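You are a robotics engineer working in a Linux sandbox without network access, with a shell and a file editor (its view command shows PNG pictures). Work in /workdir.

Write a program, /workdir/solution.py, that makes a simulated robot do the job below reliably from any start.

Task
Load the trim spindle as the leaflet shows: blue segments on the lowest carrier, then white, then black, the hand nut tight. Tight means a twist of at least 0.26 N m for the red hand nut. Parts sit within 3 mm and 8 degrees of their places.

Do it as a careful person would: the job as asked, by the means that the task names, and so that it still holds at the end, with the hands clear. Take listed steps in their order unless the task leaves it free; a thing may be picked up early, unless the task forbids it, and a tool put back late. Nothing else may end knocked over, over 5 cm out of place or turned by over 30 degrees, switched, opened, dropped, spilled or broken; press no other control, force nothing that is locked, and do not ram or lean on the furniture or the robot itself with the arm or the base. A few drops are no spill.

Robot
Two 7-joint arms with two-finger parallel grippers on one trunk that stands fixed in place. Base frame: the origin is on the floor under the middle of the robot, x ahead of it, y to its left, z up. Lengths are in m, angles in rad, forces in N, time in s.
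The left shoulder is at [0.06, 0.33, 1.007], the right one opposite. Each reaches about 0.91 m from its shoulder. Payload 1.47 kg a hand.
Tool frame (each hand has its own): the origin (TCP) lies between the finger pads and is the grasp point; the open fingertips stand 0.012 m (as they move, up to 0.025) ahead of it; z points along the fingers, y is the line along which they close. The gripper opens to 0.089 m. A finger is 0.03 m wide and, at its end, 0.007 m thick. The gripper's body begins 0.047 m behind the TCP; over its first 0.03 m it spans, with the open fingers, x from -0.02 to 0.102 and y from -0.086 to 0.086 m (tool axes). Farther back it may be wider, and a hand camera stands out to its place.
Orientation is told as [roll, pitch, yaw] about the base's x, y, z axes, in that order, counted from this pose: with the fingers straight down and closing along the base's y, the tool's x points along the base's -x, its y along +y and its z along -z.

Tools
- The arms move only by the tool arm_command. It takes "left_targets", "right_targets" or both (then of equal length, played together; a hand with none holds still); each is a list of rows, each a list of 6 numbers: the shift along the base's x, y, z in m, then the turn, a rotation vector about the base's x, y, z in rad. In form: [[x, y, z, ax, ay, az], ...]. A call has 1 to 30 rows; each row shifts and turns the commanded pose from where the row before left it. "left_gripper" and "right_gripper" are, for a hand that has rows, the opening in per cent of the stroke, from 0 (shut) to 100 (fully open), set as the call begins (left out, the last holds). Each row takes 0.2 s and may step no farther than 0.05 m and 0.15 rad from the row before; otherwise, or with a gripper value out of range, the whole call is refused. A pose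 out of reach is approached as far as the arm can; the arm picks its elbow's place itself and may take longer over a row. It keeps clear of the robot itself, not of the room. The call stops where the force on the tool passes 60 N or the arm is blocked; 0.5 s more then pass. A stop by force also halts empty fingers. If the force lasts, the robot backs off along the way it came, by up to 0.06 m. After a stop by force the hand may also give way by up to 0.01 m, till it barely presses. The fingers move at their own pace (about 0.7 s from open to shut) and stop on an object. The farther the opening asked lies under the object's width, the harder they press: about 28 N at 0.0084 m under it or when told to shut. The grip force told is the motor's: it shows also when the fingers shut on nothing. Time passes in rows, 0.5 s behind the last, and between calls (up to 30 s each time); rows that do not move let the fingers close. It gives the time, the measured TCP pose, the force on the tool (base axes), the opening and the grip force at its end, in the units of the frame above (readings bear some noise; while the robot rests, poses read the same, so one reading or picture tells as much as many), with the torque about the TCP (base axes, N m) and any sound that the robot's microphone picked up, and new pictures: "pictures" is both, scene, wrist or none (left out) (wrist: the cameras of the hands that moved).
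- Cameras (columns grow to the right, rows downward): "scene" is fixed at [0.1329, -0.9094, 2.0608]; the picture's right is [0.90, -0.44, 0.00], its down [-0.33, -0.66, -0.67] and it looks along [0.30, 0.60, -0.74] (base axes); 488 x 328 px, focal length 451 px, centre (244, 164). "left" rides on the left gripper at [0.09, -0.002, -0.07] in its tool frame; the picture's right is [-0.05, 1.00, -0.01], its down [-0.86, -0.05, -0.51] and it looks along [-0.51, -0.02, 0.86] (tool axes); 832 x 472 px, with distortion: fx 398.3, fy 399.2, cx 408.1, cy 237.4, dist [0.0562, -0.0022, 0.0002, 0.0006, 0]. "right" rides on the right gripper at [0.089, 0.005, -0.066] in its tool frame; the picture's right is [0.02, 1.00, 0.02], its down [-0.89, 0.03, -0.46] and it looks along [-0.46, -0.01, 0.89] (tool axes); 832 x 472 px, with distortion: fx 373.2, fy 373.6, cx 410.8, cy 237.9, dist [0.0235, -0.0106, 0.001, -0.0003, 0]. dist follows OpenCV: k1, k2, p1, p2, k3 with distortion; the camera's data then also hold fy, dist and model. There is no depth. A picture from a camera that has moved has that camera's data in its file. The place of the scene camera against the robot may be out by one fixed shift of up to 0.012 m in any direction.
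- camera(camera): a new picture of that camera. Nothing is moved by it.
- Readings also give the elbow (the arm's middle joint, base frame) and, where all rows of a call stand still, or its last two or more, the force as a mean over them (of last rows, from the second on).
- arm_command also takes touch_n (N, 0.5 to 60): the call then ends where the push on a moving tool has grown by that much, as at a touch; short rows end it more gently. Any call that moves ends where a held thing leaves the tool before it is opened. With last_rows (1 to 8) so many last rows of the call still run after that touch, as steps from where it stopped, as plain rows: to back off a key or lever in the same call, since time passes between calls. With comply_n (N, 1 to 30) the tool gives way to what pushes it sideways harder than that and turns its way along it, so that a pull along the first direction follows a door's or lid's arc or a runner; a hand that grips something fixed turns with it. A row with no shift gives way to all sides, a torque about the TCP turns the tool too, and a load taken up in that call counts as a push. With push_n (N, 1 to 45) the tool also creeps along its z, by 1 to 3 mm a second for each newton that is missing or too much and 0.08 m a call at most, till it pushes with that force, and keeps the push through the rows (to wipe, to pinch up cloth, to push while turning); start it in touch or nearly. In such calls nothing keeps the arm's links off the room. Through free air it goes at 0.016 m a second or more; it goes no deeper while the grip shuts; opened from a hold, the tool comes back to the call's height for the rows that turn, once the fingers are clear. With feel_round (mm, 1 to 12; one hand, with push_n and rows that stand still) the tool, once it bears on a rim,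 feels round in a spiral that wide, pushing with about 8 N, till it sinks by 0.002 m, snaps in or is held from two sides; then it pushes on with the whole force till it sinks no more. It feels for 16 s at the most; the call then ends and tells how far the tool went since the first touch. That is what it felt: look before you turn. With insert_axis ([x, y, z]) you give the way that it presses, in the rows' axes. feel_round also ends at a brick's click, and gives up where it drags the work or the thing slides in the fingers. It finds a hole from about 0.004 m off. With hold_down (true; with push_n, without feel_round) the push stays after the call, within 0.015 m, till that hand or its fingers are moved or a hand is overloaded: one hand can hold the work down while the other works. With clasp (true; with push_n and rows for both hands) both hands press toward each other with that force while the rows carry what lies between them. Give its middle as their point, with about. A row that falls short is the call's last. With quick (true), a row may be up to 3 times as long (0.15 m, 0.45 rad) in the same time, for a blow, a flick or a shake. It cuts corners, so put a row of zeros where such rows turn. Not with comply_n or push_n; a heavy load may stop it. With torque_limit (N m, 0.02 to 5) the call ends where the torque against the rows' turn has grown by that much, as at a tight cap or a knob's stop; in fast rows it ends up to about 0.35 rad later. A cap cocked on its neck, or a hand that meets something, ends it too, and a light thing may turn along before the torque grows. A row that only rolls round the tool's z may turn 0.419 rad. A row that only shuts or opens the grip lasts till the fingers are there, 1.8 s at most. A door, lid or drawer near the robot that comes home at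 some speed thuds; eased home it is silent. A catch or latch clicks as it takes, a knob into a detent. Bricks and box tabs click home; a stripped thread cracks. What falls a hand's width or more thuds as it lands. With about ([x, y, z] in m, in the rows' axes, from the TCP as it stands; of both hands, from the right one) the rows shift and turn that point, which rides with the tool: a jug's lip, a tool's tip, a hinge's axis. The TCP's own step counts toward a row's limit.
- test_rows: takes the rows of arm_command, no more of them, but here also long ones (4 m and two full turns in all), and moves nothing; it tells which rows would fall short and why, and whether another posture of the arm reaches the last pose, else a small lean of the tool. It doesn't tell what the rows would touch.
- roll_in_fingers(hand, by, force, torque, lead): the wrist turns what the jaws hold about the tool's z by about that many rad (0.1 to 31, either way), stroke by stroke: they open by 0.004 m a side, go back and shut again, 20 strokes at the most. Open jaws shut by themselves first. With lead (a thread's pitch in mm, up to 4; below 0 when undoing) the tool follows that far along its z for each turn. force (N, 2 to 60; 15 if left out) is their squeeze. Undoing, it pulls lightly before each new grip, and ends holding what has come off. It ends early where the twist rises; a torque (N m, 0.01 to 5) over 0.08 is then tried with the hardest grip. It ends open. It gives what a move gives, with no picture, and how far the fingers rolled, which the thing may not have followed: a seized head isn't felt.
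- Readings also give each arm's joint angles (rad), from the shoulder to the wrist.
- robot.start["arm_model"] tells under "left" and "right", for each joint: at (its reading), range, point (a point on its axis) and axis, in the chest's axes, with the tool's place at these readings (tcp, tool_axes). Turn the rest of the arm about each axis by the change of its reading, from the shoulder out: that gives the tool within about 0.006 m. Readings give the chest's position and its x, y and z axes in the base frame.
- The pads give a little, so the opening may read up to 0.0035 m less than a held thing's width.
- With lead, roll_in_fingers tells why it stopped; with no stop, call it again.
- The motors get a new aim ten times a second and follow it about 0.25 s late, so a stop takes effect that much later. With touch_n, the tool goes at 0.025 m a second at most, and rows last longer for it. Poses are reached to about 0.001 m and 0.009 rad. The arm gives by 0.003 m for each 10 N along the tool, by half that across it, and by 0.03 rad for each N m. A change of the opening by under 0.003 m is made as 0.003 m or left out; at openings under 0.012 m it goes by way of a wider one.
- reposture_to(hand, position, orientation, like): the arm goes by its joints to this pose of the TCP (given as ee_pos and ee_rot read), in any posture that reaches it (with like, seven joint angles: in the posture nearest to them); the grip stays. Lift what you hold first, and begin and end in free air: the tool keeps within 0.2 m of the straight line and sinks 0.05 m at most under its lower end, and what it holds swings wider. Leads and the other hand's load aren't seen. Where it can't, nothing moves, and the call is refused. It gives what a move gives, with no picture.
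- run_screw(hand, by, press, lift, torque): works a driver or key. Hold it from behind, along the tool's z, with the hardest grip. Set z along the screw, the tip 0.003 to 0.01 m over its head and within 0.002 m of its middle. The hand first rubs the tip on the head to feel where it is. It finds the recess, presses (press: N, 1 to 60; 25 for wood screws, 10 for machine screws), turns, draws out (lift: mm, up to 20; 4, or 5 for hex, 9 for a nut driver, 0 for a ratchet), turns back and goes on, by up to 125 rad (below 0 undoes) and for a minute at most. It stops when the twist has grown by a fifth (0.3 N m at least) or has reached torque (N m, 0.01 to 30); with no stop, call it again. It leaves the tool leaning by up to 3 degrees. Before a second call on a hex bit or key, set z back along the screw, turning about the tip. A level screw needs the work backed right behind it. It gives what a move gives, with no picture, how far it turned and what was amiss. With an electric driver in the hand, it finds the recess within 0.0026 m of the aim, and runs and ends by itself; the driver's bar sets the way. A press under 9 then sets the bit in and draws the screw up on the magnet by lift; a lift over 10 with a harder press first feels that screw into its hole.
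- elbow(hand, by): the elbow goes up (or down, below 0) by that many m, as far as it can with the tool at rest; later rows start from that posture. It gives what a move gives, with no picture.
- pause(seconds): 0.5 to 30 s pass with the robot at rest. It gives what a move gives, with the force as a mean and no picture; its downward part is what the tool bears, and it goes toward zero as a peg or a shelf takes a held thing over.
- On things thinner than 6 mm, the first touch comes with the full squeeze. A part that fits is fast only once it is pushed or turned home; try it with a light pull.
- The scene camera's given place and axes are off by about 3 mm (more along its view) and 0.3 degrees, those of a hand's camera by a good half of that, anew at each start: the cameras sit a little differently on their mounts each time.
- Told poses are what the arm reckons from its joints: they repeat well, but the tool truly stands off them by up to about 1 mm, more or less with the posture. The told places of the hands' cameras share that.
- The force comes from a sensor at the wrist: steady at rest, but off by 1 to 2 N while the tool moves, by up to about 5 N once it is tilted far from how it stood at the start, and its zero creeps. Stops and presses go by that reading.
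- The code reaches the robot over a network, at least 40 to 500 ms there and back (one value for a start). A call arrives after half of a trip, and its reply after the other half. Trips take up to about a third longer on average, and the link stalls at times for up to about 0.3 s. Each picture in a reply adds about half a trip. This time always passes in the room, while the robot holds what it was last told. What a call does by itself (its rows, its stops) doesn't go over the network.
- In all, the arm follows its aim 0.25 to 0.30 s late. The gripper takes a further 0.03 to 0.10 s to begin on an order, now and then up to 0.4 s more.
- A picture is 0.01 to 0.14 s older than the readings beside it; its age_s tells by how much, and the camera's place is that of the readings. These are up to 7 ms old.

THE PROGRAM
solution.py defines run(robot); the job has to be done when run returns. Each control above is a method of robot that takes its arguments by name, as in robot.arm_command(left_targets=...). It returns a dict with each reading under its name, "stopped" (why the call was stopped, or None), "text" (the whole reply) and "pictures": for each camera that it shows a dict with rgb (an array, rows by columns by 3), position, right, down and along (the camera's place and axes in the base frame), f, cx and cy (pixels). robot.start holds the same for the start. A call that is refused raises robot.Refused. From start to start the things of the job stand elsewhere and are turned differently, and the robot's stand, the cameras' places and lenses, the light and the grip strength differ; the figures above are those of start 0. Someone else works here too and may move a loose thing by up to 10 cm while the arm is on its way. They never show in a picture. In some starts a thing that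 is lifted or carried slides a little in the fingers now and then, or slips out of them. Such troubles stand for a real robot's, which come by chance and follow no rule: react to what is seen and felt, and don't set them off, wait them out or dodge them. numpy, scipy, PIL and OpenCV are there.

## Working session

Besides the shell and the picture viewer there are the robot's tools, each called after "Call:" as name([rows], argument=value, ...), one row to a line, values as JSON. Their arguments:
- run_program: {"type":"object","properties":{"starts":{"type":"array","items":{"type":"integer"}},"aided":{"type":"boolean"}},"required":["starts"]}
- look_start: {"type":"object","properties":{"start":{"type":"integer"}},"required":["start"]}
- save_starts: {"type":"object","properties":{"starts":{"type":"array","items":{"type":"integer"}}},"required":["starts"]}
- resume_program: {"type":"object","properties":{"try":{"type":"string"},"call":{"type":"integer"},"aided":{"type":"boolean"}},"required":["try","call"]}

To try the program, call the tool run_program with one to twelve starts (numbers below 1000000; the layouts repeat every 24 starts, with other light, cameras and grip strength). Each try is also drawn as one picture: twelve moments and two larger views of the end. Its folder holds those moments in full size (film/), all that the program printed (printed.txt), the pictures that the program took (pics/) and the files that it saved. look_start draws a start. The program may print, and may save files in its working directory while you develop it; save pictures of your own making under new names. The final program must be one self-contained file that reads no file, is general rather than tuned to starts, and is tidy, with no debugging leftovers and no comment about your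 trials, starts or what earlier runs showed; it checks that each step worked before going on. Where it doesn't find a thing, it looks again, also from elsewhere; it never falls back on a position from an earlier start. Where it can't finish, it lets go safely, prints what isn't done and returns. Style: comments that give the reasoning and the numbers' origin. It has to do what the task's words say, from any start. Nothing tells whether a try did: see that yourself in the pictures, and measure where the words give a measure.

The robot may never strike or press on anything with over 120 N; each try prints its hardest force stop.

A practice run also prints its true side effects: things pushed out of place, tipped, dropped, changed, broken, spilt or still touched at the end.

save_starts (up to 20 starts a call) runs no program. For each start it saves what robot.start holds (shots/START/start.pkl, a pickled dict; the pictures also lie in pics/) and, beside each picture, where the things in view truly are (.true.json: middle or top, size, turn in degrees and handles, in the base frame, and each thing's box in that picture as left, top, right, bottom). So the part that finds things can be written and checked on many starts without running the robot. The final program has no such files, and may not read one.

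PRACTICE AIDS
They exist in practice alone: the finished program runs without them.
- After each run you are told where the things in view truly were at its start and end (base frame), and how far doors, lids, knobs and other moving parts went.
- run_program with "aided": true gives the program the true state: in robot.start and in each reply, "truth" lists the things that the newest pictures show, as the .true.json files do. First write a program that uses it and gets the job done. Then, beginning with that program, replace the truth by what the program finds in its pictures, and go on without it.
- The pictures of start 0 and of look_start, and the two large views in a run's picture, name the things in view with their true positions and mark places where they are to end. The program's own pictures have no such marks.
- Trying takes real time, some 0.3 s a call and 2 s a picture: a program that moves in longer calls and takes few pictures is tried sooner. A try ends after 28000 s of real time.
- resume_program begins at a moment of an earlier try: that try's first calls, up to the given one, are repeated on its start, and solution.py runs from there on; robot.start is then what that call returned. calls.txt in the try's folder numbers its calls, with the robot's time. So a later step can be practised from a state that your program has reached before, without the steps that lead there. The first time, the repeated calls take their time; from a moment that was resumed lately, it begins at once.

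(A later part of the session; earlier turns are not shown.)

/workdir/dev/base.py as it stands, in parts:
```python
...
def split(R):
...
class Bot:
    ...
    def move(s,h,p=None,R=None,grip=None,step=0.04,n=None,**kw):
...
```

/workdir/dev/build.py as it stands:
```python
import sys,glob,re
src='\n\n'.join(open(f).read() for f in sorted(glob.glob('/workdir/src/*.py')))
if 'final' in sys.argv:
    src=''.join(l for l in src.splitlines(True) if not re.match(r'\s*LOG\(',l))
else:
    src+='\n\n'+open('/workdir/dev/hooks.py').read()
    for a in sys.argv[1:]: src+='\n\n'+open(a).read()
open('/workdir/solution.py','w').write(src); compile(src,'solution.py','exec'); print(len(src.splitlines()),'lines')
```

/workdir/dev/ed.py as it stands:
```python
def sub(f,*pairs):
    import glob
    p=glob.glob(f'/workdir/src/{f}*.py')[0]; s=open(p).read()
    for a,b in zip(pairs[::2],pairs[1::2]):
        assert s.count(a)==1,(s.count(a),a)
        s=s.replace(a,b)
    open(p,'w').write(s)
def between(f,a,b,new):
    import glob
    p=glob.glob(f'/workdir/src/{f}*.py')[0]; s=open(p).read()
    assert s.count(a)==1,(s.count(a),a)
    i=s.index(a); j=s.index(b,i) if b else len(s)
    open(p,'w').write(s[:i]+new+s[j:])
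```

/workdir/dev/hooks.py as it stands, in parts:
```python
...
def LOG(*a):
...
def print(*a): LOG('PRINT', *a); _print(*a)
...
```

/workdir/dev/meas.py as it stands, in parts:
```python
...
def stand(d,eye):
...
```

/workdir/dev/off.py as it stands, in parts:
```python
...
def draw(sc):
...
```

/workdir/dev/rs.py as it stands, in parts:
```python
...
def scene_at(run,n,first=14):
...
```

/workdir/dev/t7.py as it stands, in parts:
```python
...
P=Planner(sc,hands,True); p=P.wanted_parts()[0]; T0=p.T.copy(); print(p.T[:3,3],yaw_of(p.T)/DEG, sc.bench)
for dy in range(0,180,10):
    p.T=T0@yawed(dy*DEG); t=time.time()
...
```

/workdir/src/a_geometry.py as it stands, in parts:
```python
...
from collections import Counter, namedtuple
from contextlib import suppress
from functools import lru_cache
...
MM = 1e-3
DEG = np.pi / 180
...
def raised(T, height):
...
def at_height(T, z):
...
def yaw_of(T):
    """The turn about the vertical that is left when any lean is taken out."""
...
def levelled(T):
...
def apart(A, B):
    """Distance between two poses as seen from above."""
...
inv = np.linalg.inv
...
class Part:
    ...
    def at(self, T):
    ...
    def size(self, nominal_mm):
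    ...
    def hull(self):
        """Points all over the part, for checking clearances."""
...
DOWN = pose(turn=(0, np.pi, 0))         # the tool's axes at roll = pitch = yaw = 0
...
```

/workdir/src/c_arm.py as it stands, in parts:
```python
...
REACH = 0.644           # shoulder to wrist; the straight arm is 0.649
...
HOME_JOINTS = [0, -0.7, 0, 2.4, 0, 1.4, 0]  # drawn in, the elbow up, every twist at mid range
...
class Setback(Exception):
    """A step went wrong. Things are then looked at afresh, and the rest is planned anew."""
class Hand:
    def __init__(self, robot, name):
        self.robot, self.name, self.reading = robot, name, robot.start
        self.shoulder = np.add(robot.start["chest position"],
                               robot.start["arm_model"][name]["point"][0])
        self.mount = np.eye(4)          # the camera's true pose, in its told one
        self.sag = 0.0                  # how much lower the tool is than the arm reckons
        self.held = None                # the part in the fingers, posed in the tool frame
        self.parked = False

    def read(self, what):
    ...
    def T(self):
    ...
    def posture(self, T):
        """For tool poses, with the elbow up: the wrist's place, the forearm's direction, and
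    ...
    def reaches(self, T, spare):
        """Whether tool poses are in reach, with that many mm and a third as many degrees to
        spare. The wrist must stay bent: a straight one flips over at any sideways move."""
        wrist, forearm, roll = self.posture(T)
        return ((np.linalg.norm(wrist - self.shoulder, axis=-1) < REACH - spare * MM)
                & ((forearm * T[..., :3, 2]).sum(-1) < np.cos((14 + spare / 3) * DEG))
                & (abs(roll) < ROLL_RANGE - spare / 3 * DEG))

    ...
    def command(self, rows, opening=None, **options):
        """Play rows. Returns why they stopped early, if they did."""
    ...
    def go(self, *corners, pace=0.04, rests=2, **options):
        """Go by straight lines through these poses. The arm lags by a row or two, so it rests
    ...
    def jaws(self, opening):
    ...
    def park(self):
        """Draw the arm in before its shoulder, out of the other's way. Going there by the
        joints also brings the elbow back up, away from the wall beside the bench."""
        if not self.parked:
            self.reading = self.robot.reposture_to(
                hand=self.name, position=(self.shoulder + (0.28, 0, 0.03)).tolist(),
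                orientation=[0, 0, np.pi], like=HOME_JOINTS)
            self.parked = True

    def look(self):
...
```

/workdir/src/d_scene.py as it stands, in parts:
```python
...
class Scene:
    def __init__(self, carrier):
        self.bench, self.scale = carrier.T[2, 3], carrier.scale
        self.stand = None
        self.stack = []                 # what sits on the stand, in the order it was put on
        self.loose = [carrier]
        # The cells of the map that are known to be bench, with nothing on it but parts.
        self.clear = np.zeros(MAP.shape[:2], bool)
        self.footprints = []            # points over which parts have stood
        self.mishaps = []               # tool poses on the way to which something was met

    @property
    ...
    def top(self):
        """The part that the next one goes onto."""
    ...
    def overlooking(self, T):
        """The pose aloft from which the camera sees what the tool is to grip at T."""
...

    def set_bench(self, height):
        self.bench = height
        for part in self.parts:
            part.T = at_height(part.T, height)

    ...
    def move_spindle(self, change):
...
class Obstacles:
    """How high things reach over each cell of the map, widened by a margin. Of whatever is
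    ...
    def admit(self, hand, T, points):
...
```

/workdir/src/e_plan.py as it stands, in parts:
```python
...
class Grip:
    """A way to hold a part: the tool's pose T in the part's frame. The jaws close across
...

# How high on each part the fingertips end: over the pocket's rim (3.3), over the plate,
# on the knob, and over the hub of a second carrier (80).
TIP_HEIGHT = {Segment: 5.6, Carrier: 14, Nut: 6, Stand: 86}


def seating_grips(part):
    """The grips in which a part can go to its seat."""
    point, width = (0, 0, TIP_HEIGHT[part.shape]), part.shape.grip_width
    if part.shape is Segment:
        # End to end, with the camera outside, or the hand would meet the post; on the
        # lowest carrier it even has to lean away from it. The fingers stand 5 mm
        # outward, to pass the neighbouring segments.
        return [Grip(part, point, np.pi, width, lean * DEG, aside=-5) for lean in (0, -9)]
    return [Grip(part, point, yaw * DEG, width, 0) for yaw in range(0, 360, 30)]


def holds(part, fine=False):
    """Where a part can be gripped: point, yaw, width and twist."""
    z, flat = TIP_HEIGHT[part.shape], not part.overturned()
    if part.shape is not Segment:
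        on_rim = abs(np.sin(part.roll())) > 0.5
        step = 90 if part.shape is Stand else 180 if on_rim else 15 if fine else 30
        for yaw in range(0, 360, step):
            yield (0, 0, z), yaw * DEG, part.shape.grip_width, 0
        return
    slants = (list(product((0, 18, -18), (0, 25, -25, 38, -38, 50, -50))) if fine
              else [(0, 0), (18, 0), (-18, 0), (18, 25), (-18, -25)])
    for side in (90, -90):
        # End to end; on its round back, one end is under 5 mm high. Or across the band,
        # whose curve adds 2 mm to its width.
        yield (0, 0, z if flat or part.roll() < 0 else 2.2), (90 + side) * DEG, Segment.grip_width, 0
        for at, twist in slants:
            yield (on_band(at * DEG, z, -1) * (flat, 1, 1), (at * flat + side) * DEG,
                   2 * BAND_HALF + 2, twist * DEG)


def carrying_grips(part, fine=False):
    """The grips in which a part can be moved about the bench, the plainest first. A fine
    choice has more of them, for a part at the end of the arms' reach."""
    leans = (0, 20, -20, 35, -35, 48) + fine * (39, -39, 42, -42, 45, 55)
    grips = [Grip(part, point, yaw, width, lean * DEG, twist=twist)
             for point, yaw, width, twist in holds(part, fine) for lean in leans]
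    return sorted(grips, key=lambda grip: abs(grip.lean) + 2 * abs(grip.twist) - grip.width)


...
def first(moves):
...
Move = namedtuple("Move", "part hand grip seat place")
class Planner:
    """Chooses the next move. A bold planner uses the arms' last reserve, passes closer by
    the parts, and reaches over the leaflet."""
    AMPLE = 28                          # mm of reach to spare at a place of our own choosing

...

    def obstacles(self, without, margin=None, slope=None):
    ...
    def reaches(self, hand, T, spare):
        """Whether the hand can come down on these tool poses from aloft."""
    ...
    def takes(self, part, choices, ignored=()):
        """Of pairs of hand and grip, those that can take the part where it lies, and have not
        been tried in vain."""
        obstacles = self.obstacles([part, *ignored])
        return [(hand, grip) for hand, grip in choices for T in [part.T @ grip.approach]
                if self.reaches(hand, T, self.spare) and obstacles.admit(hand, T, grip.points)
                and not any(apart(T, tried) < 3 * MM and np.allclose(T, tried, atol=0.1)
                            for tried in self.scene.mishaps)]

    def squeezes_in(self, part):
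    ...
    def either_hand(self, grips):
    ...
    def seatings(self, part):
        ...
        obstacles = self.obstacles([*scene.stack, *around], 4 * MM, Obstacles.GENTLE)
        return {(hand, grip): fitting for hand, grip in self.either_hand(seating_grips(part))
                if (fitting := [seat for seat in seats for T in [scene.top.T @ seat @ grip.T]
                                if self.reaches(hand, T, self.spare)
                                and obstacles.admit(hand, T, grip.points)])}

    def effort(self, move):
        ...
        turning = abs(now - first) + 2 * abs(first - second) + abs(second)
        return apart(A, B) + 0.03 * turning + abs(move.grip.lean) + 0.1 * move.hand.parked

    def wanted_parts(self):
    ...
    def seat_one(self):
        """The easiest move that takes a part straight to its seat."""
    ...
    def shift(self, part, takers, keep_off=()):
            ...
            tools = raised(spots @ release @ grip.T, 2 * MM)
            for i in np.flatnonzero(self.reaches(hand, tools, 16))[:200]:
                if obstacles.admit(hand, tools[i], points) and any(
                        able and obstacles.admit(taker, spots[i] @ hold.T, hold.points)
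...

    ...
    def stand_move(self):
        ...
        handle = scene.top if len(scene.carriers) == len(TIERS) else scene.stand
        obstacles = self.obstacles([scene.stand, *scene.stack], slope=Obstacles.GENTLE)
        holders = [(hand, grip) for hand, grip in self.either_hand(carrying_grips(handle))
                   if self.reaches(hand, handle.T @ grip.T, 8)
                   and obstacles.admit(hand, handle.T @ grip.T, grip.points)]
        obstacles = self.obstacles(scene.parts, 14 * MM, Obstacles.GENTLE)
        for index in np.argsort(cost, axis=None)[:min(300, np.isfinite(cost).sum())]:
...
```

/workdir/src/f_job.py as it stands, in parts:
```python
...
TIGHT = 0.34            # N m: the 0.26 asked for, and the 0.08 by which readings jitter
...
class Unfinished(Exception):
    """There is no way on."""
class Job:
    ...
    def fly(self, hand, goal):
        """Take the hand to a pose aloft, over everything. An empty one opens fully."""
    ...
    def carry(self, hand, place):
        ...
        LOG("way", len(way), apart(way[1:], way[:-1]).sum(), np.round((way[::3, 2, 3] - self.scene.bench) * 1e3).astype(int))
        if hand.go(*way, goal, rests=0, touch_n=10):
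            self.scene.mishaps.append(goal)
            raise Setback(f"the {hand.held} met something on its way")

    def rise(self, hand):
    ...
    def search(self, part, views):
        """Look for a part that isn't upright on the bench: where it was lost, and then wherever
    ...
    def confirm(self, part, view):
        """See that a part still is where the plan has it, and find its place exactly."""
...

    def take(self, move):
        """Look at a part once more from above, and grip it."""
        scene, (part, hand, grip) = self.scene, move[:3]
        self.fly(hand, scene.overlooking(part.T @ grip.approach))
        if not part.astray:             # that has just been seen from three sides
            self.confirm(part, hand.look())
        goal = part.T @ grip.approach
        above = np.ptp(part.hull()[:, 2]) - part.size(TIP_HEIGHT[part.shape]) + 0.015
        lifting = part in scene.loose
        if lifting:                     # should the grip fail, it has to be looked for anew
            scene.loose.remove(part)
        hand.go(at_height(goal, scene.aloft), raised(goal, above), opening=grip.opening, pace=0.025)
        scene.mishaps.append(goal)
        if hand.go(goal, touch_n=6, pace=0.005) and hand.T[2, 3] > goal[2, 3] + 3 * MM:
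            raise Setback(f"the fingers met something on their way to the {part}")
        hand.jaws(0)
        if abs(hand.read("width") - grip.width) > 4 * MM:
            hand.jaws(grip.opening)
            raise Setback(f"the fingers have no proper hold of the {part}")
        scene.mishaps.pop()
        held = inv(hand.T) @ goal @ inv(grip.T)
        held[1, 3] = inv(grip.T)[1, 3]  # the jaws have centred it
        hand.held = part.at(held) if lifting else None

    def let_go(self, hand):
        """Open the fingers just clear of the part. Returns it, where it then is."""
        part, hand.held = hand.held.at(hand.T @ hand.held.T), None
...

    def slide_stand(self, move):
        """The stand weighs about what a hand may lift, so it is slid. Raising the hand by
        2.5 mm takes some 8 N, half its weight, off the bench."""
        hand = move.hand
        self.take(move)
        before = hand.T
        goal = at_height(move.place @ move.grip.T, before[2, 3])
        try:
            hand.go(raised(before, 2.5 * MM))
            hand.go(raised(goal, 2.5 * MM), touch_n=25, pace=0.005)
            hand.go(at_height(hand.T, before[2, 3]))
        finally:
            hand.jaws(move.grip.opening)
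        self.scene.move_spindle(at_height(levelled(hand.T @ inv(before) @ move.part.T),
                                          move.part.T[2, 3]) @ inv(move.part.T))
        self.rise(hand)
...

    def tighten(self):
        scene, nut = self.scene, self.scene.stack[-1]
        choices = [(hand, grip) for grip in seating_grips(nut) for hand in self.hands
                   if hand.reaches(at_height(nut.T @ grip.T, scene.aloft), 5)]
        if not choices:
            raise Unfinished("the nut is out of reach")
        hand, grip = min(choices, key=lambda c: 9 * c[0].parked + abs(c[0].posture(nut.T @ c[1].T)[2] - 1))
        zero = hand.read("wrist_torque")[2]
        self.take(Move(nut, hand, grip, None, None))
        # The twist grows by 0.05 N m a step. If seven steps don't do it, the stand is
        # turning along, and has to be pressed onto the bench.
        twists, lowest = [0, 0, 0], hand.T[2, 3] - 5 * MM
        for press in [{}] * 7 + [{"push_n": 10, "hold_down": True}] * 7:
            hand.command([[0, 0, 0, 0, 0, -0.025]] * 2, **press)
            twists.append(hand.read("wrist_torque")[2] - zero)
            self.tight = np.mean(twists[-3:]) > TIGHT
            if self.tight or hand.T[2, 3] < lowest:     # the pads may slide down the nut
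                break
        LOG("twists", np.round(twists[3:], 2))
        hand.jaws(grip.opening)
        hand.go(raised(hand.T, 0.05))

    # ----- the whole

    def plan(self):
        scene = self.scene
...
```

```bash
cd /workdir/dev && grep -n "MOVE" ../runs/025_start7/log.txt | cut -c1-130 | head -30; cat > t8.py <<'E'
from rs import *
import time
run='025_start7'; n=len(glob.glob(f'/workdir/runs/{run}/v*.pkl'))-2
sc,hands=scene_at(run,n); cv2.imwrite('m1.png',cv2.resize(draw(sc)[20:400,30:650],None,fx=1.6,fy=1.6))
print(sc.stand.T[:2,3],[(str(p),p.T[:2,3]) for p in sc.loose])
for b in (0,1):
    P=Planner(sc,hands,b); p=P.wanted_parts()[0]
    print([(h.name[0],round(x.lean/DEG),round(yaw_of(p.T@x.T@DOWN)/DEG)) for h,x in P.takes(p,P.either_hand(carrying_grips(p,b)))])
    print(P.seat_one())
E
OMP_NUM_THREADS=1 python t8.py
```

```text
5: 101.3 v13 MOVE stand at [0.642, 0.292] 17 left lean 0 w 11 tw 0 -> [0.64, 0.29] 42
9: 134.9 v16 MOVE carrier at [0.68, 0.433] 8 left lean 0 w 28 tw 0 SEAT
15: 181.4 v23 MOVE carrier at [0.648, 0.476] 8 left lean 0 w 28 tw 0 SEAT
22: 217.3 v26 MOVE blue segment at [0.665, 0.166] 11 left lean -9 w 59 tw 0 SEAT
29: 243.2 v29 MOVE blue segment at [0.664, 0.034] 16 left lean 0 w 59 tw 0 -> [0.664, 0.082] 106
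32: 264.6 v31 MOVE blue segment at [0.663, 0.082] 106 left lean -9 w 59 tw 0 SEAT
41: 298.9 v35 MOVE blue segment at [0.718, -0.091] 29 right lean 20 w 59 tw 0 -> [0.664, -0.046] 119
44: 323.8 v37 MOVE blue segment at [0.665, -0.046] 119 left lean -9 w 59 tw 0 SEAT
51: 368.9 v40 MOVE blue segment at [0.786, 0.22] 9 left lean -10 w 59 tw 0 -> [0.664, 0.162] 39
54: 398.4 v42 MOVE blue segment at [0.664, 0.162] 38 left lean -9 w 59 tw 0 SEAT
68: 437.2 v47 MOVE carrier at [0.478, 0.428] 9 left lean 0 w 28 tw 0 SEAT
75: 470.7 v50 MOVE white segment at [0.612, 0.01] 16 left lean 0 w 59 tw 0 SEAT
84: 509.6 v54 MOVE white segment at [0.714, 0.033] -164 left lean -9 w 59 tw 0 SEAT
91: 550.6 v57 MOVE white segment at [0.721, 0.166] 13 left lean 0 w 59 tw 0 SEAT
100: 585.5 v61 MOVE white segment at [0.742, -0.044] -174 right lean -20 w 59 tw 0 -> [0.68, -0.03] -174
103: 613.4 v63 MOVE white segment at [0.68, -0.029] -174 left lean -9 w 59 tw 0 SEAT
117: 670.7 v68 MOVE carrier at [0.616, 0.604] 1 left lean 0 w 28 tw 0 SEAT
126: 733.6 v71 MOVE black segment at [0.571, 0.079] -138 left lean 0 w 59 tw 0 SEAT
135: 769.9 v75 MOVE black segment at [0.563, 0.006] -152 left lean 0 w 59 tw 0 SEAT
144: 808.3 v79 MOVE black segment at [0.623, 0.142] 14 left lean 0 w 59 tw 0 SEAT
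151: 841.5 v82 MOVE black segment at [0.778, 0.051] 40 left lean 20 w 12 tw 0 -> [0.712, 0.082] 100
154: 863.0 v84 MOVE black segment at [0.713, 0.082] 100 left lean -9 w 59 tw 0 SEAT
161: 899.0 v87 MOVE nut at [0.554, 0.28] 0 right lean 48 w 35 tw 0 -> [0.536, 0.258] 0
165: 928.5 v92 MOVE nut at [0.553, 0.279] 0 right lean 48 w 35 tw 0 -> [0.536, 0.258] 0
169: 959.9 v97 MOVE nut at [0.553, 0.279] 0 right lean 48 w 35 tw 0 -> [0.536, 0.258] 0
173: 992.4 v102 MOVE nut at [0.553, 0.279] 0 right lean 48 w 35 tw 0 -> [0.536, 0.258] 0
177:1023.2 v107 MOVE nut at [0.553, 0.279] 0 right lean 48 w 35 tw 0 -> [0.536, 0.258] 0
181:1054.1 v112 MOVE nut at [0.553, 0.279] 0 right lean 48 w 35 tw 0 -> [0.536, 0.258] 0
185:1086.1 v117 MOVE nut at [0.553, 0.279] 0 right lean 48 w 35 tw 0 -> [0.536, 0.258] 0
189:1116.5 v122 MOVE nut at [0.553, 0.279] 0 right lean 48 w 35 tw 0 -> [0.536, 0.258] 0
[0.64 0.29] [('nut', array([0.553, 0.279]))]
[('r', 48, 180)]
None
[('l', 0, 15), ('r', -35, 0), ('r', -35, 15), ('r', 35, 180), ('r', 35, -165), ('r', 39, 180), ('r', 39, -165), ('r', 42, 180), ('r', 42, -165), ('r', 45, 180), ('r', 45, -165), ('l', 45, -150), ('r', 45, -150), ('r', 48, 180), ('l', 48, -165), ('r', 48, -165), ('l', 48, -150), ('r', 48, -150), ('r', 55, 180), ('r', 55, -165), ('l', 55, -150), ('r', 55, -150)]
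None
```

View /workdir/dev/m1.png

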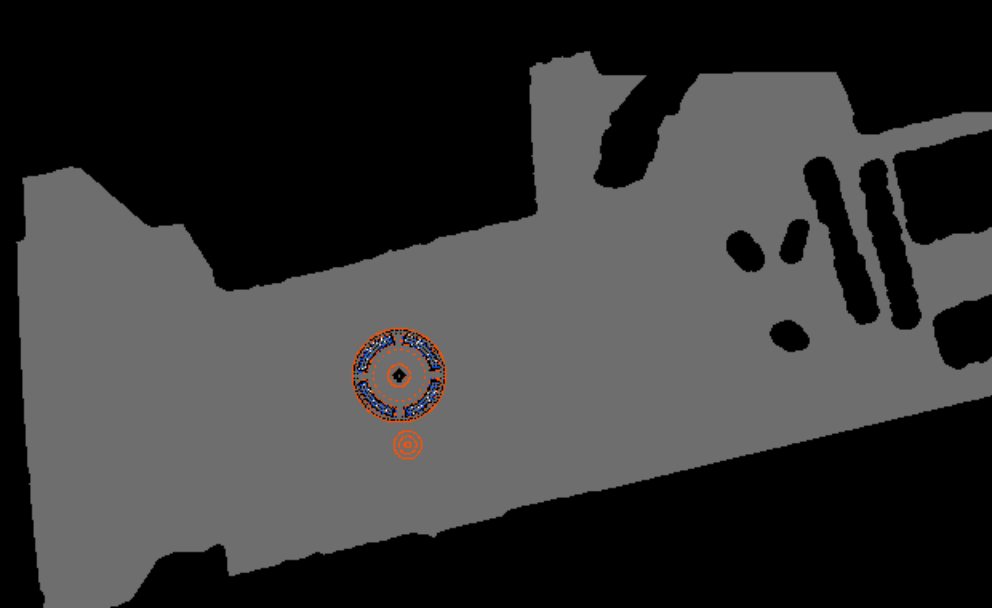

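```bash
cd /workdir/runs/025_start7 && sed -n 161,165p log.txt | cut -c1-160; awk '$2>895 && $2<925' calls_log.txt | cut -c1-330; cd ..; python - <<'E'
import glob,re
import numpy as np
rows=[]
for f in glob.glob('02*/calls_log.txt')+glob.glob('01[5-9]*/calls_log.txt'):
    for l in open(f):
        m=re.search(r"'(left|right)_targets'.*-> \[\s*([-\d.]+)\s+([-\d.]+)\s+([-\d.]+)\s*\]",l)
        if m:
            y=float(m[3])*(1 if m[1]=='right' else -1); rows.append((y,float(m[2]),m[1],f.split('/')[0]))
rows.sort(reverse=True)
seen=set()
for r in rows:
    if r[3] not in seen and len(seen)<10: seen.add(r[3]); print(r)
E
```

```text
 899.0 v87 MOVE nut at [0.554, 0.28] 0 right lean 48 w 35 tw 0 -> [0.536, 0.258] 0
 907.2 v87 short [  1.9  53.3 -18.5]mm [ 0.1 -4.2 -0.2]deg
 908.1 v87 short [  1.9  53.5 -18.4]mm [ 0.1 -4.2 -0.3]deg
 908.1 v87 PRINT Setback: the right arm fell short.
 928.5 v92 MOVE nut at [0.553, 0.279] 0 right lean 48 w 35 tw 0 -> [0.536, 0.258] 0
352 895.8 arm {'touch_n': 4, 'left_targets': '9x[0.2, 0.2, -12.5, -0.2, -0.2, 0.2]'} -> [603.8 325.3 834.5] [  0.1  -9.6 -44.2] F[-0.7, -0.1, 1.2] T[0.02, -0.1, 0.03] E[0.21, 0.23, 1.24] Q[0.8, 0.53, -0.9, 2.0, 0.75, 0.82, 1.83] w0.0592 g27.7 stopped in row 9 (left hand): the force on the tool changed by as much as was asked; th
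353 896.9 arm {'left_gripper': 75.67567567567568, 'left_targets': '1x[0.0, 0.0, 0.0, 0.0, 0.0, 0.0]'} -> [603.8 325.2 834.5] [  0.1  -9.6 -44.2] F[-0.6, 0.0, 0.1] T[0.0, -0.09, 0.02] E[0.21, 0.23, 1.24] Q[0.8, 0.53, -0.9, 2.0, 0.75, 0.82, 1.83] w0.0672 g0.0 
354 897.8 arm {'left_targets': '1x[0.0, 0.0, 30.0, -0.0, -0.0, -0.0]'} -> [603.2 325.  863.9] [ -0.1  -9.5 -44.2] F[-1.0, -0.1, 0.0] T[0.01, -0.14, 0.03] E[0.2, 0.24, 1.25] Q[0.83, 0.47, -0.95, 1.98, 0.68, 0.87, 1.88] w0.0672 g0.1 
356 899.0 arm {'left_targets': '1x[0.0, 0.0, 25.4, -0.0, -0.0, 0.0]'} -> [603.5 325.3 890.2] [  0.   -9.6 -44.2] F[-0.5, 0.0, 0.4] T[0.01, -0.06, 0.01] E[0.19, 0.25, 1.26] Q[0.86, 0.43, -0.99, 1.96, 0.62, 0.91, 1.93] w0.0672 g0.0 
357 902.4 rep {} -> [ 340.3  329.7 1037.2] [  0.1  -0.1 179.9] F[-0.5, 0.1, 0.5] T[0.0, -0.07, 0.01] E[-0.09, 0.33, 1.27] Q[0.0, -0.69, -0.0, 2.43, 0.0, 1.4, -0.0] w0.0672 g0.1 
358 907.2 arm {'right_gripper': 100.0, 'right_targets': '23x[144.1, 609.8, -147.0, 0.2, -47.8, 0.2]'} -> [471.5 227.1 903.5] [   0.1   43.8 -179.7] F[0.2, 0.3, 0.6] T[0.0, 0.05, -0.02] E[0.24, -0.17, 1.19] Q[0.56, 0.77, 0.77, 1.5, -1.42, 1.16, 1.83] w0.0888 g0.2 
359 908.1 arm {'right_gripper': 100.0, 'right_targets': '2x[12.5, 53.3, -13.8, 0.1, -4.2, -0.2]'} -> [471.6 226.9 903.4] [   0.2   43.8 -179.6] F[0.1, 0.2, 0.2] T[0.01, 0.02, -0.01] E[0.24, -0.17, 1.19] Q[0.56, 0.77, 0.77, 1.5, -1.42, 1.16, 1.83] w0.0888 g0.1 
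360 912.1 arm {'right_targets': '15x[85.5, -546.8, 112.2, 0.1, 13.8, -0.3]'} -> [ 556.9 -321.2 1015.8] [ -0.1  30.1 179.8] F[0.2, 0.3, 0.1] T[0.0, 0.02, -0.01] E[0.04, -0.32, 1.3] Q[-0.08, -0.26, 0.09, 2.38, 0.03, 0.5, 0.0] w0.0888 g0.0 
362 915.2 arm {'right_targets': '5x[160.2, 11.3, -0.2, -0.1, 0.1, 0.2]'} -> [ 716.9 -309.  1015.7] [  0.   29.8 179.8] F[0.1, 0.3, -0.1] T[-0.02, 0.01, 0.0] E[0.19, -0.33, 1.28] Q[-0.06, 0.27, 0.11, 1.77, -0.09, 0.59, 0.1] w0.0888 g0.1 
364 919.4 arm {'right_targets': '6x[0.2, 229.1, -0.1, -0.0, -0.2, 0.2]'} -> [ 717.1  -80.8 1016. ] [   0.2   30.1 -179.7] F[0.3, 0.2, 0.0] T[-0.01, 0.04, -0.01] E[0.22, -0.27, 1.25] Q[0.33, 0.45, 0.1, 1.49, -0.36, 0.75, 0.62] w0.0888 g0.1 
366 923.5 arm {'right_targets': '5x[-160.0, 0.9, -0.4, 0.2, 0.1, -0.2]'} -> [ 557.2  -78.  1015.4] [ -0.1  29.9 179.8] F[0.1, 0.1, 0.1] T[0.01, 0.02, 0.0] E[0.1, -0.31, 1.3] Q[0.4, -0.02, 0.14, 2.1, -0.43, 0.65, 0.83] w0.0888 g0.1 
(232.2, 471.8, 'right', '025_start7')
(222.2, 547.2, 'right', '018_start2')
(215.9, 501.4, 'left', '025_start13')
(215.3, 627.9, 'left', '023_start3')
(189.2, 528.3, 'left', '018_start10')
(184.4, 535.1, 'left', '020_start16')
(175.9, 585.0, 'right', '018_start1')
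(174.1, 557.1, 'left', '021_start13')
(171.9, 599.4, 'left', '022_start4')
(150.8, 525.8, 'left', '020_start15')
```

```bash
cd /workdir/runs && for r in 025_start21 025_start7 025_start13 025_start12; do echo $r; grep -B2 -A3 "'touch_n': 25" $r/calls_log.txt | sed -E 's/ E\[.*\] w/ w/; s/(left|right)_targets//' | cut -c1-230 | head -8; done
```

```text
025_start21
46 122.3 arm {'left_gripper': 0.0, '': '1x[0.0, 0.0, 0.0, 0.0, 0.0, 0.0]'} -> [686.3 232.5 858.1] [ 0.2 -0.3 25.7] F[-0.6, -1.7, 0.3] T[0.0, 0.01, 0.14] w0.012 g27.8 
47 123.2 arm {'': '1x[0.0, 0.0, 2.5, 0.0, -0.0, -0.0]'} -> [686.3 232.5 858.1] [ 0.2 -0.3 25.7] F[1.5, -1.4, -3.9] T[-0.05, -0.03, 0.16] w0.012 g27.9 
48 125.9 arm {'touch_n': 25, '': '10x[-46.3, 1.5, 2.5, -0.4, 0.1, 13.9]'} -> [649.9 236.  870.6] [-2.2 -1.5 39.7] F[14.2, -0.3, 1.5] T[-0.25, -0.87, 0.09] w0.0125 g27.5 
49 127.3 arm {'touch_n': 25, '': '3x[-9.9, -2.0, -10.0, 0.7, 2.5, -0.0]'} -> [644.5 233.3 871.6] [-0.8 -0.8 39.8] F[16.5, 0.9, 15.4] T[-0.22, -0.87, 0.02] w0.0132 g27.6 
50 128.5 arm {'left_gripper': 29.26797585880595, '': '1x[0.0, 0.0, 0.0, 0.0, 0.0, 0.0]'} -> [630.8 232.3 853.5] [ 2.1  1.6 39.2] F[0.3, 0.3, 0.2] T[-0.05, 0.05, 0.01] w0.0259 g0.0 
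51 129.6 arm {'': '2x[0.0, 0.0, 60.6, 0.0, -0.0, -0.0]'} -> [630.4 232.2 913.6] [ 2.1  1.7 39.2] F[-0.2, 0.4, 0.0] T[-0.06, -0.03, 0.01] w0.0259 g0.0 
52 134.8 arm {'': '22x[-73.4, 88.0, 119.0, -33.4, -33.3, 134.9]'} -> [ 557.9  320.6 1032. ] [   0.    30.  -179.8] F[1.2, -0.8, -1.2] T[0.11, 0.07, 0.06] w0.0259 g0.0 
--
025_start7
46 119.5 arm {'left_gripper': 0.0, '': '1x[0.0, 0.0, 0.0, 0.0, 0.0, 0.0]'} -> [640.5 294.7 836.1] [ 0.   0.  15.9] F[-0.8, 0.8, 0.2] T[0.0, -0.06, -0.08] w0.0116 g28.0 
47 120.4 arm {'': '1x[0.0, 0.0, 2.5, 0.0, -0.0, 0.0]'} -> [640.5 294.7 836.1] [ 0.   0.1 15.8] F[-2.2, 1.3, -3.1] T[-0.03, -0.07, -0.12] w0.0112 g27.3 
48 121.9 arm {'touch_n': 25, '': '4x[-0.5, -4.7, 2.5, 0.0, -0.1, 26.3]'} -> [639.7 290.  837.2] [ 0.2  0.2 42. ] F[-1.9, -0.3, -9.0] T[-0.05, 0.01, 0.03] w0.0112 g27.6 
49 122.7 arm {'': '1x[0.0, 0.0, -1.1, 0.0, -0.0, -0.0]'} -> [640.7 290.3 837.2] [ 0.1  0.1 41.9] F[-2.4, 0.6, -8.4] T[-0.04, -0.04, 0.02] w0.0112 g28.0 
50 125.4 arm {'left_gripper': 28.47124690899516, '': '1x[0.0, 0.0, 0.0, 0.0, 0.0, 0.0]'} -> [639.7 290.7 836.5] [ 0.1  0.1 41.9] F[-0.4, 0.1, 0.2] T[0.0, -0.06, 0.01] w0.0252 g0.0 
51 126.5 arm {'': '2x[0.0, 0.0, 52.8, 0.0, -0.0, 0.0]'} -> [639.6 290.3 892.2] [ 0.   0.1 41.9] F[-0.3, 0.3, -0.1] T[-0.03, -0.05, 0.01] w0.0252 g0.1 
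025_start13
73 199.0 arm {'left_gripper': 0.0, '': '1x[0.0, 0.0, 0.0, 0.0, 0.0, 0.0]'} -> [716.1  33.7 838.5] [ -0.2 -20.2   1.4] F[0.1, -0.2, 0.2] T[0.02, 0.18, -0.09] w0.0112 g27.8 
74 199.9 arm {'': '1x[0.0, 0.0, 2.5, 0.0, -0.0, -0.0]'} -> [716.   33.6 838.5] [ -0.2 -20.2   1.4] F[1.5, -1.0, -4.4] T[-0.02, 0.11, -0.05] w0.0112 g28.0 
75 205.3 arm {'touch_n': 25, '': '24x[-117.9, 7.5, 2.5, 0.2, 0.3, 24.3]'} -> [599.7  41.  839.2] [  0.3 -19.7  25.3] F[0.5, -0.1, -11.4] T[-0.01, 0.13, 0.01] w0.0112 g27.8 
76 206.1 arm {'': '1x[0.0, 0.0, -0.7, 0.0, -0.0, 0.0]'} -> [599.3  40.8 839.1] [  0.3 -19.7  25.3] F[0.5, -0.1, -11.6] T[0.0, 0.11, 0.01] w0.0112 g27.7 
77 207.9 arm {'left_gripper': 28.209007046103316, '': '1x[0.0, 0.0, 0.0, 0.0, 0.0, 0.0]'} -> [600.7  40.4 838.3] [  0.1 -19.8  25.4] F[0.6, 0.0, 0.0] T[0.01, 0.09, 0.01] w0.0248 g0.0 
78 209.0 arm {'': '2x[0.0, 0.0, 51.4, 0.0, -0.0, -0.0]'} -> [598.5  40.3 893.4] [  0.3 -19.7  25.8] F[0.9, 0.0, -0.1] T[0.0, 0.13, 0.01] w0.0248 g0.0 
025_start12
56 137.8 arm {'left_gripper': 0.0, '': '1x[0.0, 0.0, 0.0, 0.0, 0.0, 0.0]'} -> [676.2 218.4 841.8] [-0.2  0.3 10.3] F[-0.6, 1.6, 0.1] T[-0.01, -0.07, 0.08] w0.0119 g27.8 
57 138.7 arm {'': '1x[0.0, 0.0, 2.5, 0.0, -0.0, 0.0]'} -> [676.2 218.4 841.8] [-0.2  0.3 10.3] F[1.5, 0.5, -4.0] T[-0.06, -0.14, 0.11] w0.0119 g27.7 
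58 140.8 arm {'touch_n': 25, '': '7x[-28.2, 15.6, 2.5, 0.3, -0.2, 25.2]'} -> [647.1 233.  841.8] [ 0.2  0.1 35. ] F[-0.6, -0.3, -11.4] T[0.01, -0.23, -0.04] w0.0119 g28.0 
59 141.7 arm {'': '1x[0.0, 0.0, 0.0, 0.0, -0.0, 0.0]'} -> [647.5 233.2 841.9] [ 0.2  0.1 35.1] F[-0.9, -0.6, -13.7] T[0.03, -0.1, 0.0] w0.0119 g28.1 
60 144.4 arm {'left_gripper': 29.17780597043087, '': '1x[0.0, 0.0, 0.0, 0.0, 0.0, 0.0]'} -> [646.8 233.4 842.3] [ 0.2  0.  35.1] F[-0.6, 0.2, 0.3] T[-0.04, -0.09, 0.0] w0.0255 g0.0 
61 145.4 arm {'': '2x[0.0, 0.0, 55.4, 0.0, -0.0, 0.0]'} -> [647.4 234.  902.5] [ 0.2  0.  35.1] F[-0.8, -0.1, 0.1] T[0.01, -0.13, 0.01] w0.0255 g0.0 
```

```bash
cd /workdir/dev && cat > e3.py <<'E'
from ed import *
sub('a','from contextlib import suppress','from contextlib import contextmanager, suppress')
sub('c','''        self.mount = np.eye(4)  ''','''        self.home = self.shoulder + (0.28, 0, 0.03)
        self.mount = np.eye(4)  ''',
'''        spare. The wrist must stay bent: a straight one flips over at any sideways move."""
        wrist, forearm, roll = self.posture(T)
        return ((np.linalg.norm(wrist - self.shoulder, axis=-1) < REACH - spare * MM)
''','''        spare. The wrist must keep off the other hand, and stay bent: a straight one flips
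        over at any sideways move."""
        wrist, forearm, roll = self.posture(T)
        return ((np.linalg.norm(wrist - self.shoulder, axis=-1) < REACH - spare * MM)
                & (np.linalg.norm(wrist[..., :2] - self.home[:2] * (1, -1), axis=-1) > 0.2)
''',
'''            self.reading = self.robot.reposture_to(
                hand=self.name, position=(self.shoulder + (0.28, 0, 0.03)).tolist(),
                orientation=[0, 0, np.pi], like=HOME_JOINTS)
''','''            self.reading = self.robot.reposture_to(hand=self.name, position=self.home.tolist(),
                                                   orientation=[0, 0, np.pi], like=HOME_JOINTS)
''')
sub('d','''        self.mishaps = []               # tool poses on the way to which something was met
''','''        self.mishaps = []               # tool poses that have been tried in vain
''','''    def set_bench(self, height):''','''    @contextmanager
    def attempt(self, T):
        """A tool pose counts as tried in vain unless the block gets to its end."""
        self.mishaps.append(T)
        yield
        self.mishaps.pop()

    def failures(self, T):
        return sum((apart(T, tried) < 3 * MM) & (abs(T - tried) < 0.1).all((-1, -2))
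                   for tried in self.mishaps)

    def set_bench(self, height):''')
sub('e','''        return [Grip(part, point, np.pi, width, lean * DEG, aside=-5) for lean in (0, -9)]
    return [Grip(part, point, yaw * DEG, width, 0) for yaw in range(0, 360, 30)]
''','''        return [Grip(part, point, np.pi, width, lean * DEG, aside=-5) for lean in (0, -9)]
    return [Grip(part, point, yaw * DEG, width, 0) for yaw in range(0, 360, 15 if fine else 30)]
''','''def seating_grips(part):
    """The grips in which a part can go to its seat."""''','''def seating_grips(part, fine=False):
    """The grips in which a part can go to its seat. A fine choice has more of them."""''',
'''    """The grips in which a part can be moved about the bench, the plainest first. A fine
    choice has more of them, for a part at the end of the arms' reach."""
''','''    """The grips in which a part can be moved about the bench, the plainest first. The arm
    reaches farthest with the tool leaning by about 45 degrees."""
''',
'''# How high on each part the fingertips end: over the pocket's rim (3.3), over the plate,
# on the knob, and over the hub of a second carrier (80).
TIP_HEIGHT = {Segment: 5.6, Carrier: 14, Nut: 6, Stand: 86}''',
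'''# How high on each part the fingertips end: over the pocket's rim (3.3), over the plate,
# on the knob, and as low on the post as the palm allows.
TIP_HEIGHT = {Segment: 5.6, Carrier: 14, Nut: 6, Stand: 64}''',
'''        for yaw in range(0, 360, step):
            yield (0, 0, z), yaw * DEG, part.shape.grip_width, 0
''','''        heights = (z, 86) if part.shape is Stand else (z,)      # over a second carrier's hub
        for height, yaw in product(heights, range(0, 360, step)):
            yield (0, 0, height), yaw * DEG, part.shape.grip_width, 0
''',
'''    the parts, and reaches over the leaflet."""''','''    the parts, reaches over the leaflet, and gives a second try to what has failed."""''',
'''        """Of pairs of hand and grip, those that can take the part where it lies, and have not
        been tried in vain."""
''','''        """Of pairs of hand and grip, those that can take the part where it lies."""
''',
'''                and not any(apart(T, tried) < 3 * MM and np.allclose(T, tried, atol=0.1)
                            for tried in self.scene.mishaps)]
''','''                and self.scene.failures(T) <= self.bold]
''',
'''        return {(hand, grip): fitting for hand, grip in self.either_hand(seating_grips(part))
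                if (fitting := [seat for seat in seats for T in [scene.top.T @ seat @ grip.T]
                                if self.reaches(hand, T, self.spare)
''','''        choices = self.either_hand(seating_grips(part, self.bold))
        return {(hand, grip): fitting for hand, grip in choices
                if (fitting := [seat for seat in seats for T in [scene.top.T @ seat @ grip.T]
                                if self.reaches(hand, T, self.spare)
''',
'''        return apart(A, B) + 0.03 * turning + abs(move.grip.lean) + 0.1 * move.hand.parked
''','''        return (apart(A, B) + 0.03 * turning + abs(move.grip.lean) + 0.1 * move.hand.parked
                + self.scene.failures(B))
''',
'''            for i in np.flatnonzero(self.reaches(hand, tools, 16))[:200]:
''','''            untried = self.scene.failures(tools) == 0
            for i in np.flatnonzero(self.reaches(hand, tools, 16) & untried)[:200]:
''',
'''        obstacles = self.obstacles([scene.stand, *scene.stack], slope=Obstacles.GENTLE)
        holders = [(hand, grip) for hand, grip in self.either_hand(carrying_grips(handle))
                   if self.reaches(hand, handle.T @ grip.T, 8)
                   and obstacles.admit(hand, handle.T @ grip.T, grip.points)]
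''','''        obstacles = self.obstacles([scene.stand, handle], slope=Obstacles.GENTLE)
        holders = [(hand, grip) for hand, grip in self.either_hand(carrying_grips(handle))
                   for tool in [handle.T @ grip.T] if self.reaches(hand, tool, 8)
                   and obstacles.admit(hand, tool, grip.points) and scene.failures(tool) < 2]
''')
sub('f','''        if hand.go(*way, goal, rests=0, touch_n=10):
            self.scene.mishaps.append(goal)
            raise Setback(f"the {hand.held} met something on its way")
''','''        with self.scene.attempt(goal):
            if hand.go(*way, goal, rests=0, touch_n=10):
                raise Setback(f"the {hand.held} met something on its way")
''')
between('f','    def take(self, move):','    def let_go','''    def take(self, move):
        """Look at a part once more from above, and grip it."""
        scene, (part, hand, grip) = self.scene, move[:3]
        with scene.attempt(part.T @ grip.approach):
            self.fly(hand, scene.overlooking(part.T @ grip.approach))
        if not part.astray:             # that has just been seen from three sides
            self.confirm(part, hand.look())
        goal = part.T @ grip.approach
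        above = np.ptp(part.hull()[:, 2]) - part.size(TIP_HEIGHT[part.shape]) + 0.015
        lifting = part in scene.loose
        if lifting:                     # should the grip fail, it has to be looked for anew
            scene.loose.remove(part)
        with scene.attempt(goal):
            hand.go(at_height(goal, scene.aloft), raised(goal, above), opening=grip.opening,
                    pace=0.025)
            if hand.go(goal, touch_n=6, pace=0.005) and hand.T[2, 3] > goal[2, 3] + 3 * MM:
                raise Setback(f"the fingers met something on their way to the {part}")
            hand.jaws(0)
            if abs(hand.read("width") - grip.width) > 4 * MM:
                hand.jaws(grip.opening)
                raise Setback(f"the fingers have no proper hold of the {part}")
        held = inv(hand.T) @ goal @ inv(grip.T)
        held[1, 3] = inv(grip.T)[1, 3]  # the jaws have centred it
        hand.held = part.at(held) if lifting else None

''')
between('f','    def slide_stand','        self.scene.move_spindle(at_height(levelled(hand.T','''    def slide_stand(self, move):
        """The stand may weigh more than the 14 N that a hand can lift, so it is slid. The
        hand takes 9 to 12 N of its weight (a millimetre makes 3), which keeps it from tipping."""
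        hand = move.hand
        self.take(move)
        before, unloaded, lift = hand.T, hand.read("force")[2], 0
        try:
            while lift < 7 and unloaded - hand.read("force")[2] < 9:
                hand.command([[0, 0, MM, 0, 0, 0]])
                lift += 1
            hand.go(at_height(move.place @ move.grip.T, hand.T[2, 3]), touch_n=14, pace=0.005)
            hand.command([[0, 0, -lift * MM, 0, 0, 0]])
        finally:
            hand.jaws(move.grip.opening)
''')
between('f','    def tighten(self):','    # ----- the whole','''    def tighten(self):
        """Turn the snug nut on, till the wrist feels the twist that is asked for."""
        scene, nut = self.scene, self.scene.stack[-1]
        efforts = {(hand, grip): 9 * (hand.parked + scene.failures(T)) + abs(hand.posture(T)[2] - 1)
                   for grip in seating_grips(nut) for hand in self.hands for T in [nut.T @ grip.T]
                   if hand.reaches(at_height(T, scene.aloft), 5)}
        if not efforts:
            raise Unfinished("the nut is out of reach")
        hand, grip = min(efforts, key=efforts.get)
        zero = hand.read("wrist_torque")[2]
        self.take(Move(nut, hand, grip, None, None))
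        # The stand would turn along unless it is pressed onto the bench. Under more than
        # 7 N, though, smooth pads slide down the nut and lose their hold.
        twists, lowest = [0], hand.T[2, 3] - 5 * MM
        for _ in range(7):
            hand.command([[0, 0, 0, 0, 0, -0.1]], push_n=7, hold_down=True)
            twists.append(hand.read("wrist_torque")[2] - zero)
            self.tight = np.mean(twists[-2:]) > TIGHT
            if self.tight or hand.T[2, 3] < lowest:
                break
        LOG("twists", np.round(twists[1:], 2), zero, hand.T[2, 3] - lowest)
        hand.jaws(grip.opening)
        hand.go(raised(hand.T, 0.05))

''')
E
python e3.py && python build.py && OMP_NUM_THREADS=1 python t8.py | cut -c1-300; sed -i 's/for dy in range(0,180,10)/for dy in ()/' t7.py; OMP_NUM_THREADS=1 python t7.py
```

```text
2139 lines
[0.64 0.29] [('nut', array([0.553, 0.279]))]
[]
None
[('l', 0, 15), ('l', 45, -150), ('r', 45, -150), ('l', 48, -165), ('l', 48, -150), ('r', 48, -150), ('l', 55, -150), ('r', 55, -150)]
Move(part=<off.Part object at 0x7f3ccacb8ec0>, hand=<off.Hand object at 0x7f3cca9701a0>, grip=<off.Grip object at 0x7f3ccacebcd0>, seat=array([[ 0.  , -1.  ,  0.  ,  0.  ],
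       [ 1.  ,  0.  ,  0.  ,  0.  ],
       [ 0.  ,  0.  ,  1.  ,  0.03],
       [ 0.  ,  0.  ,  0.  ,  1.  ]]), place=None)
[ 0.874 -0.06   0.749] 160.75333359393488 0.7486073641293672
('right', 55.0, -25.0, np.float64(0.03987936089021507), array([0.696, 0.034])) 0.32969021797180176
```

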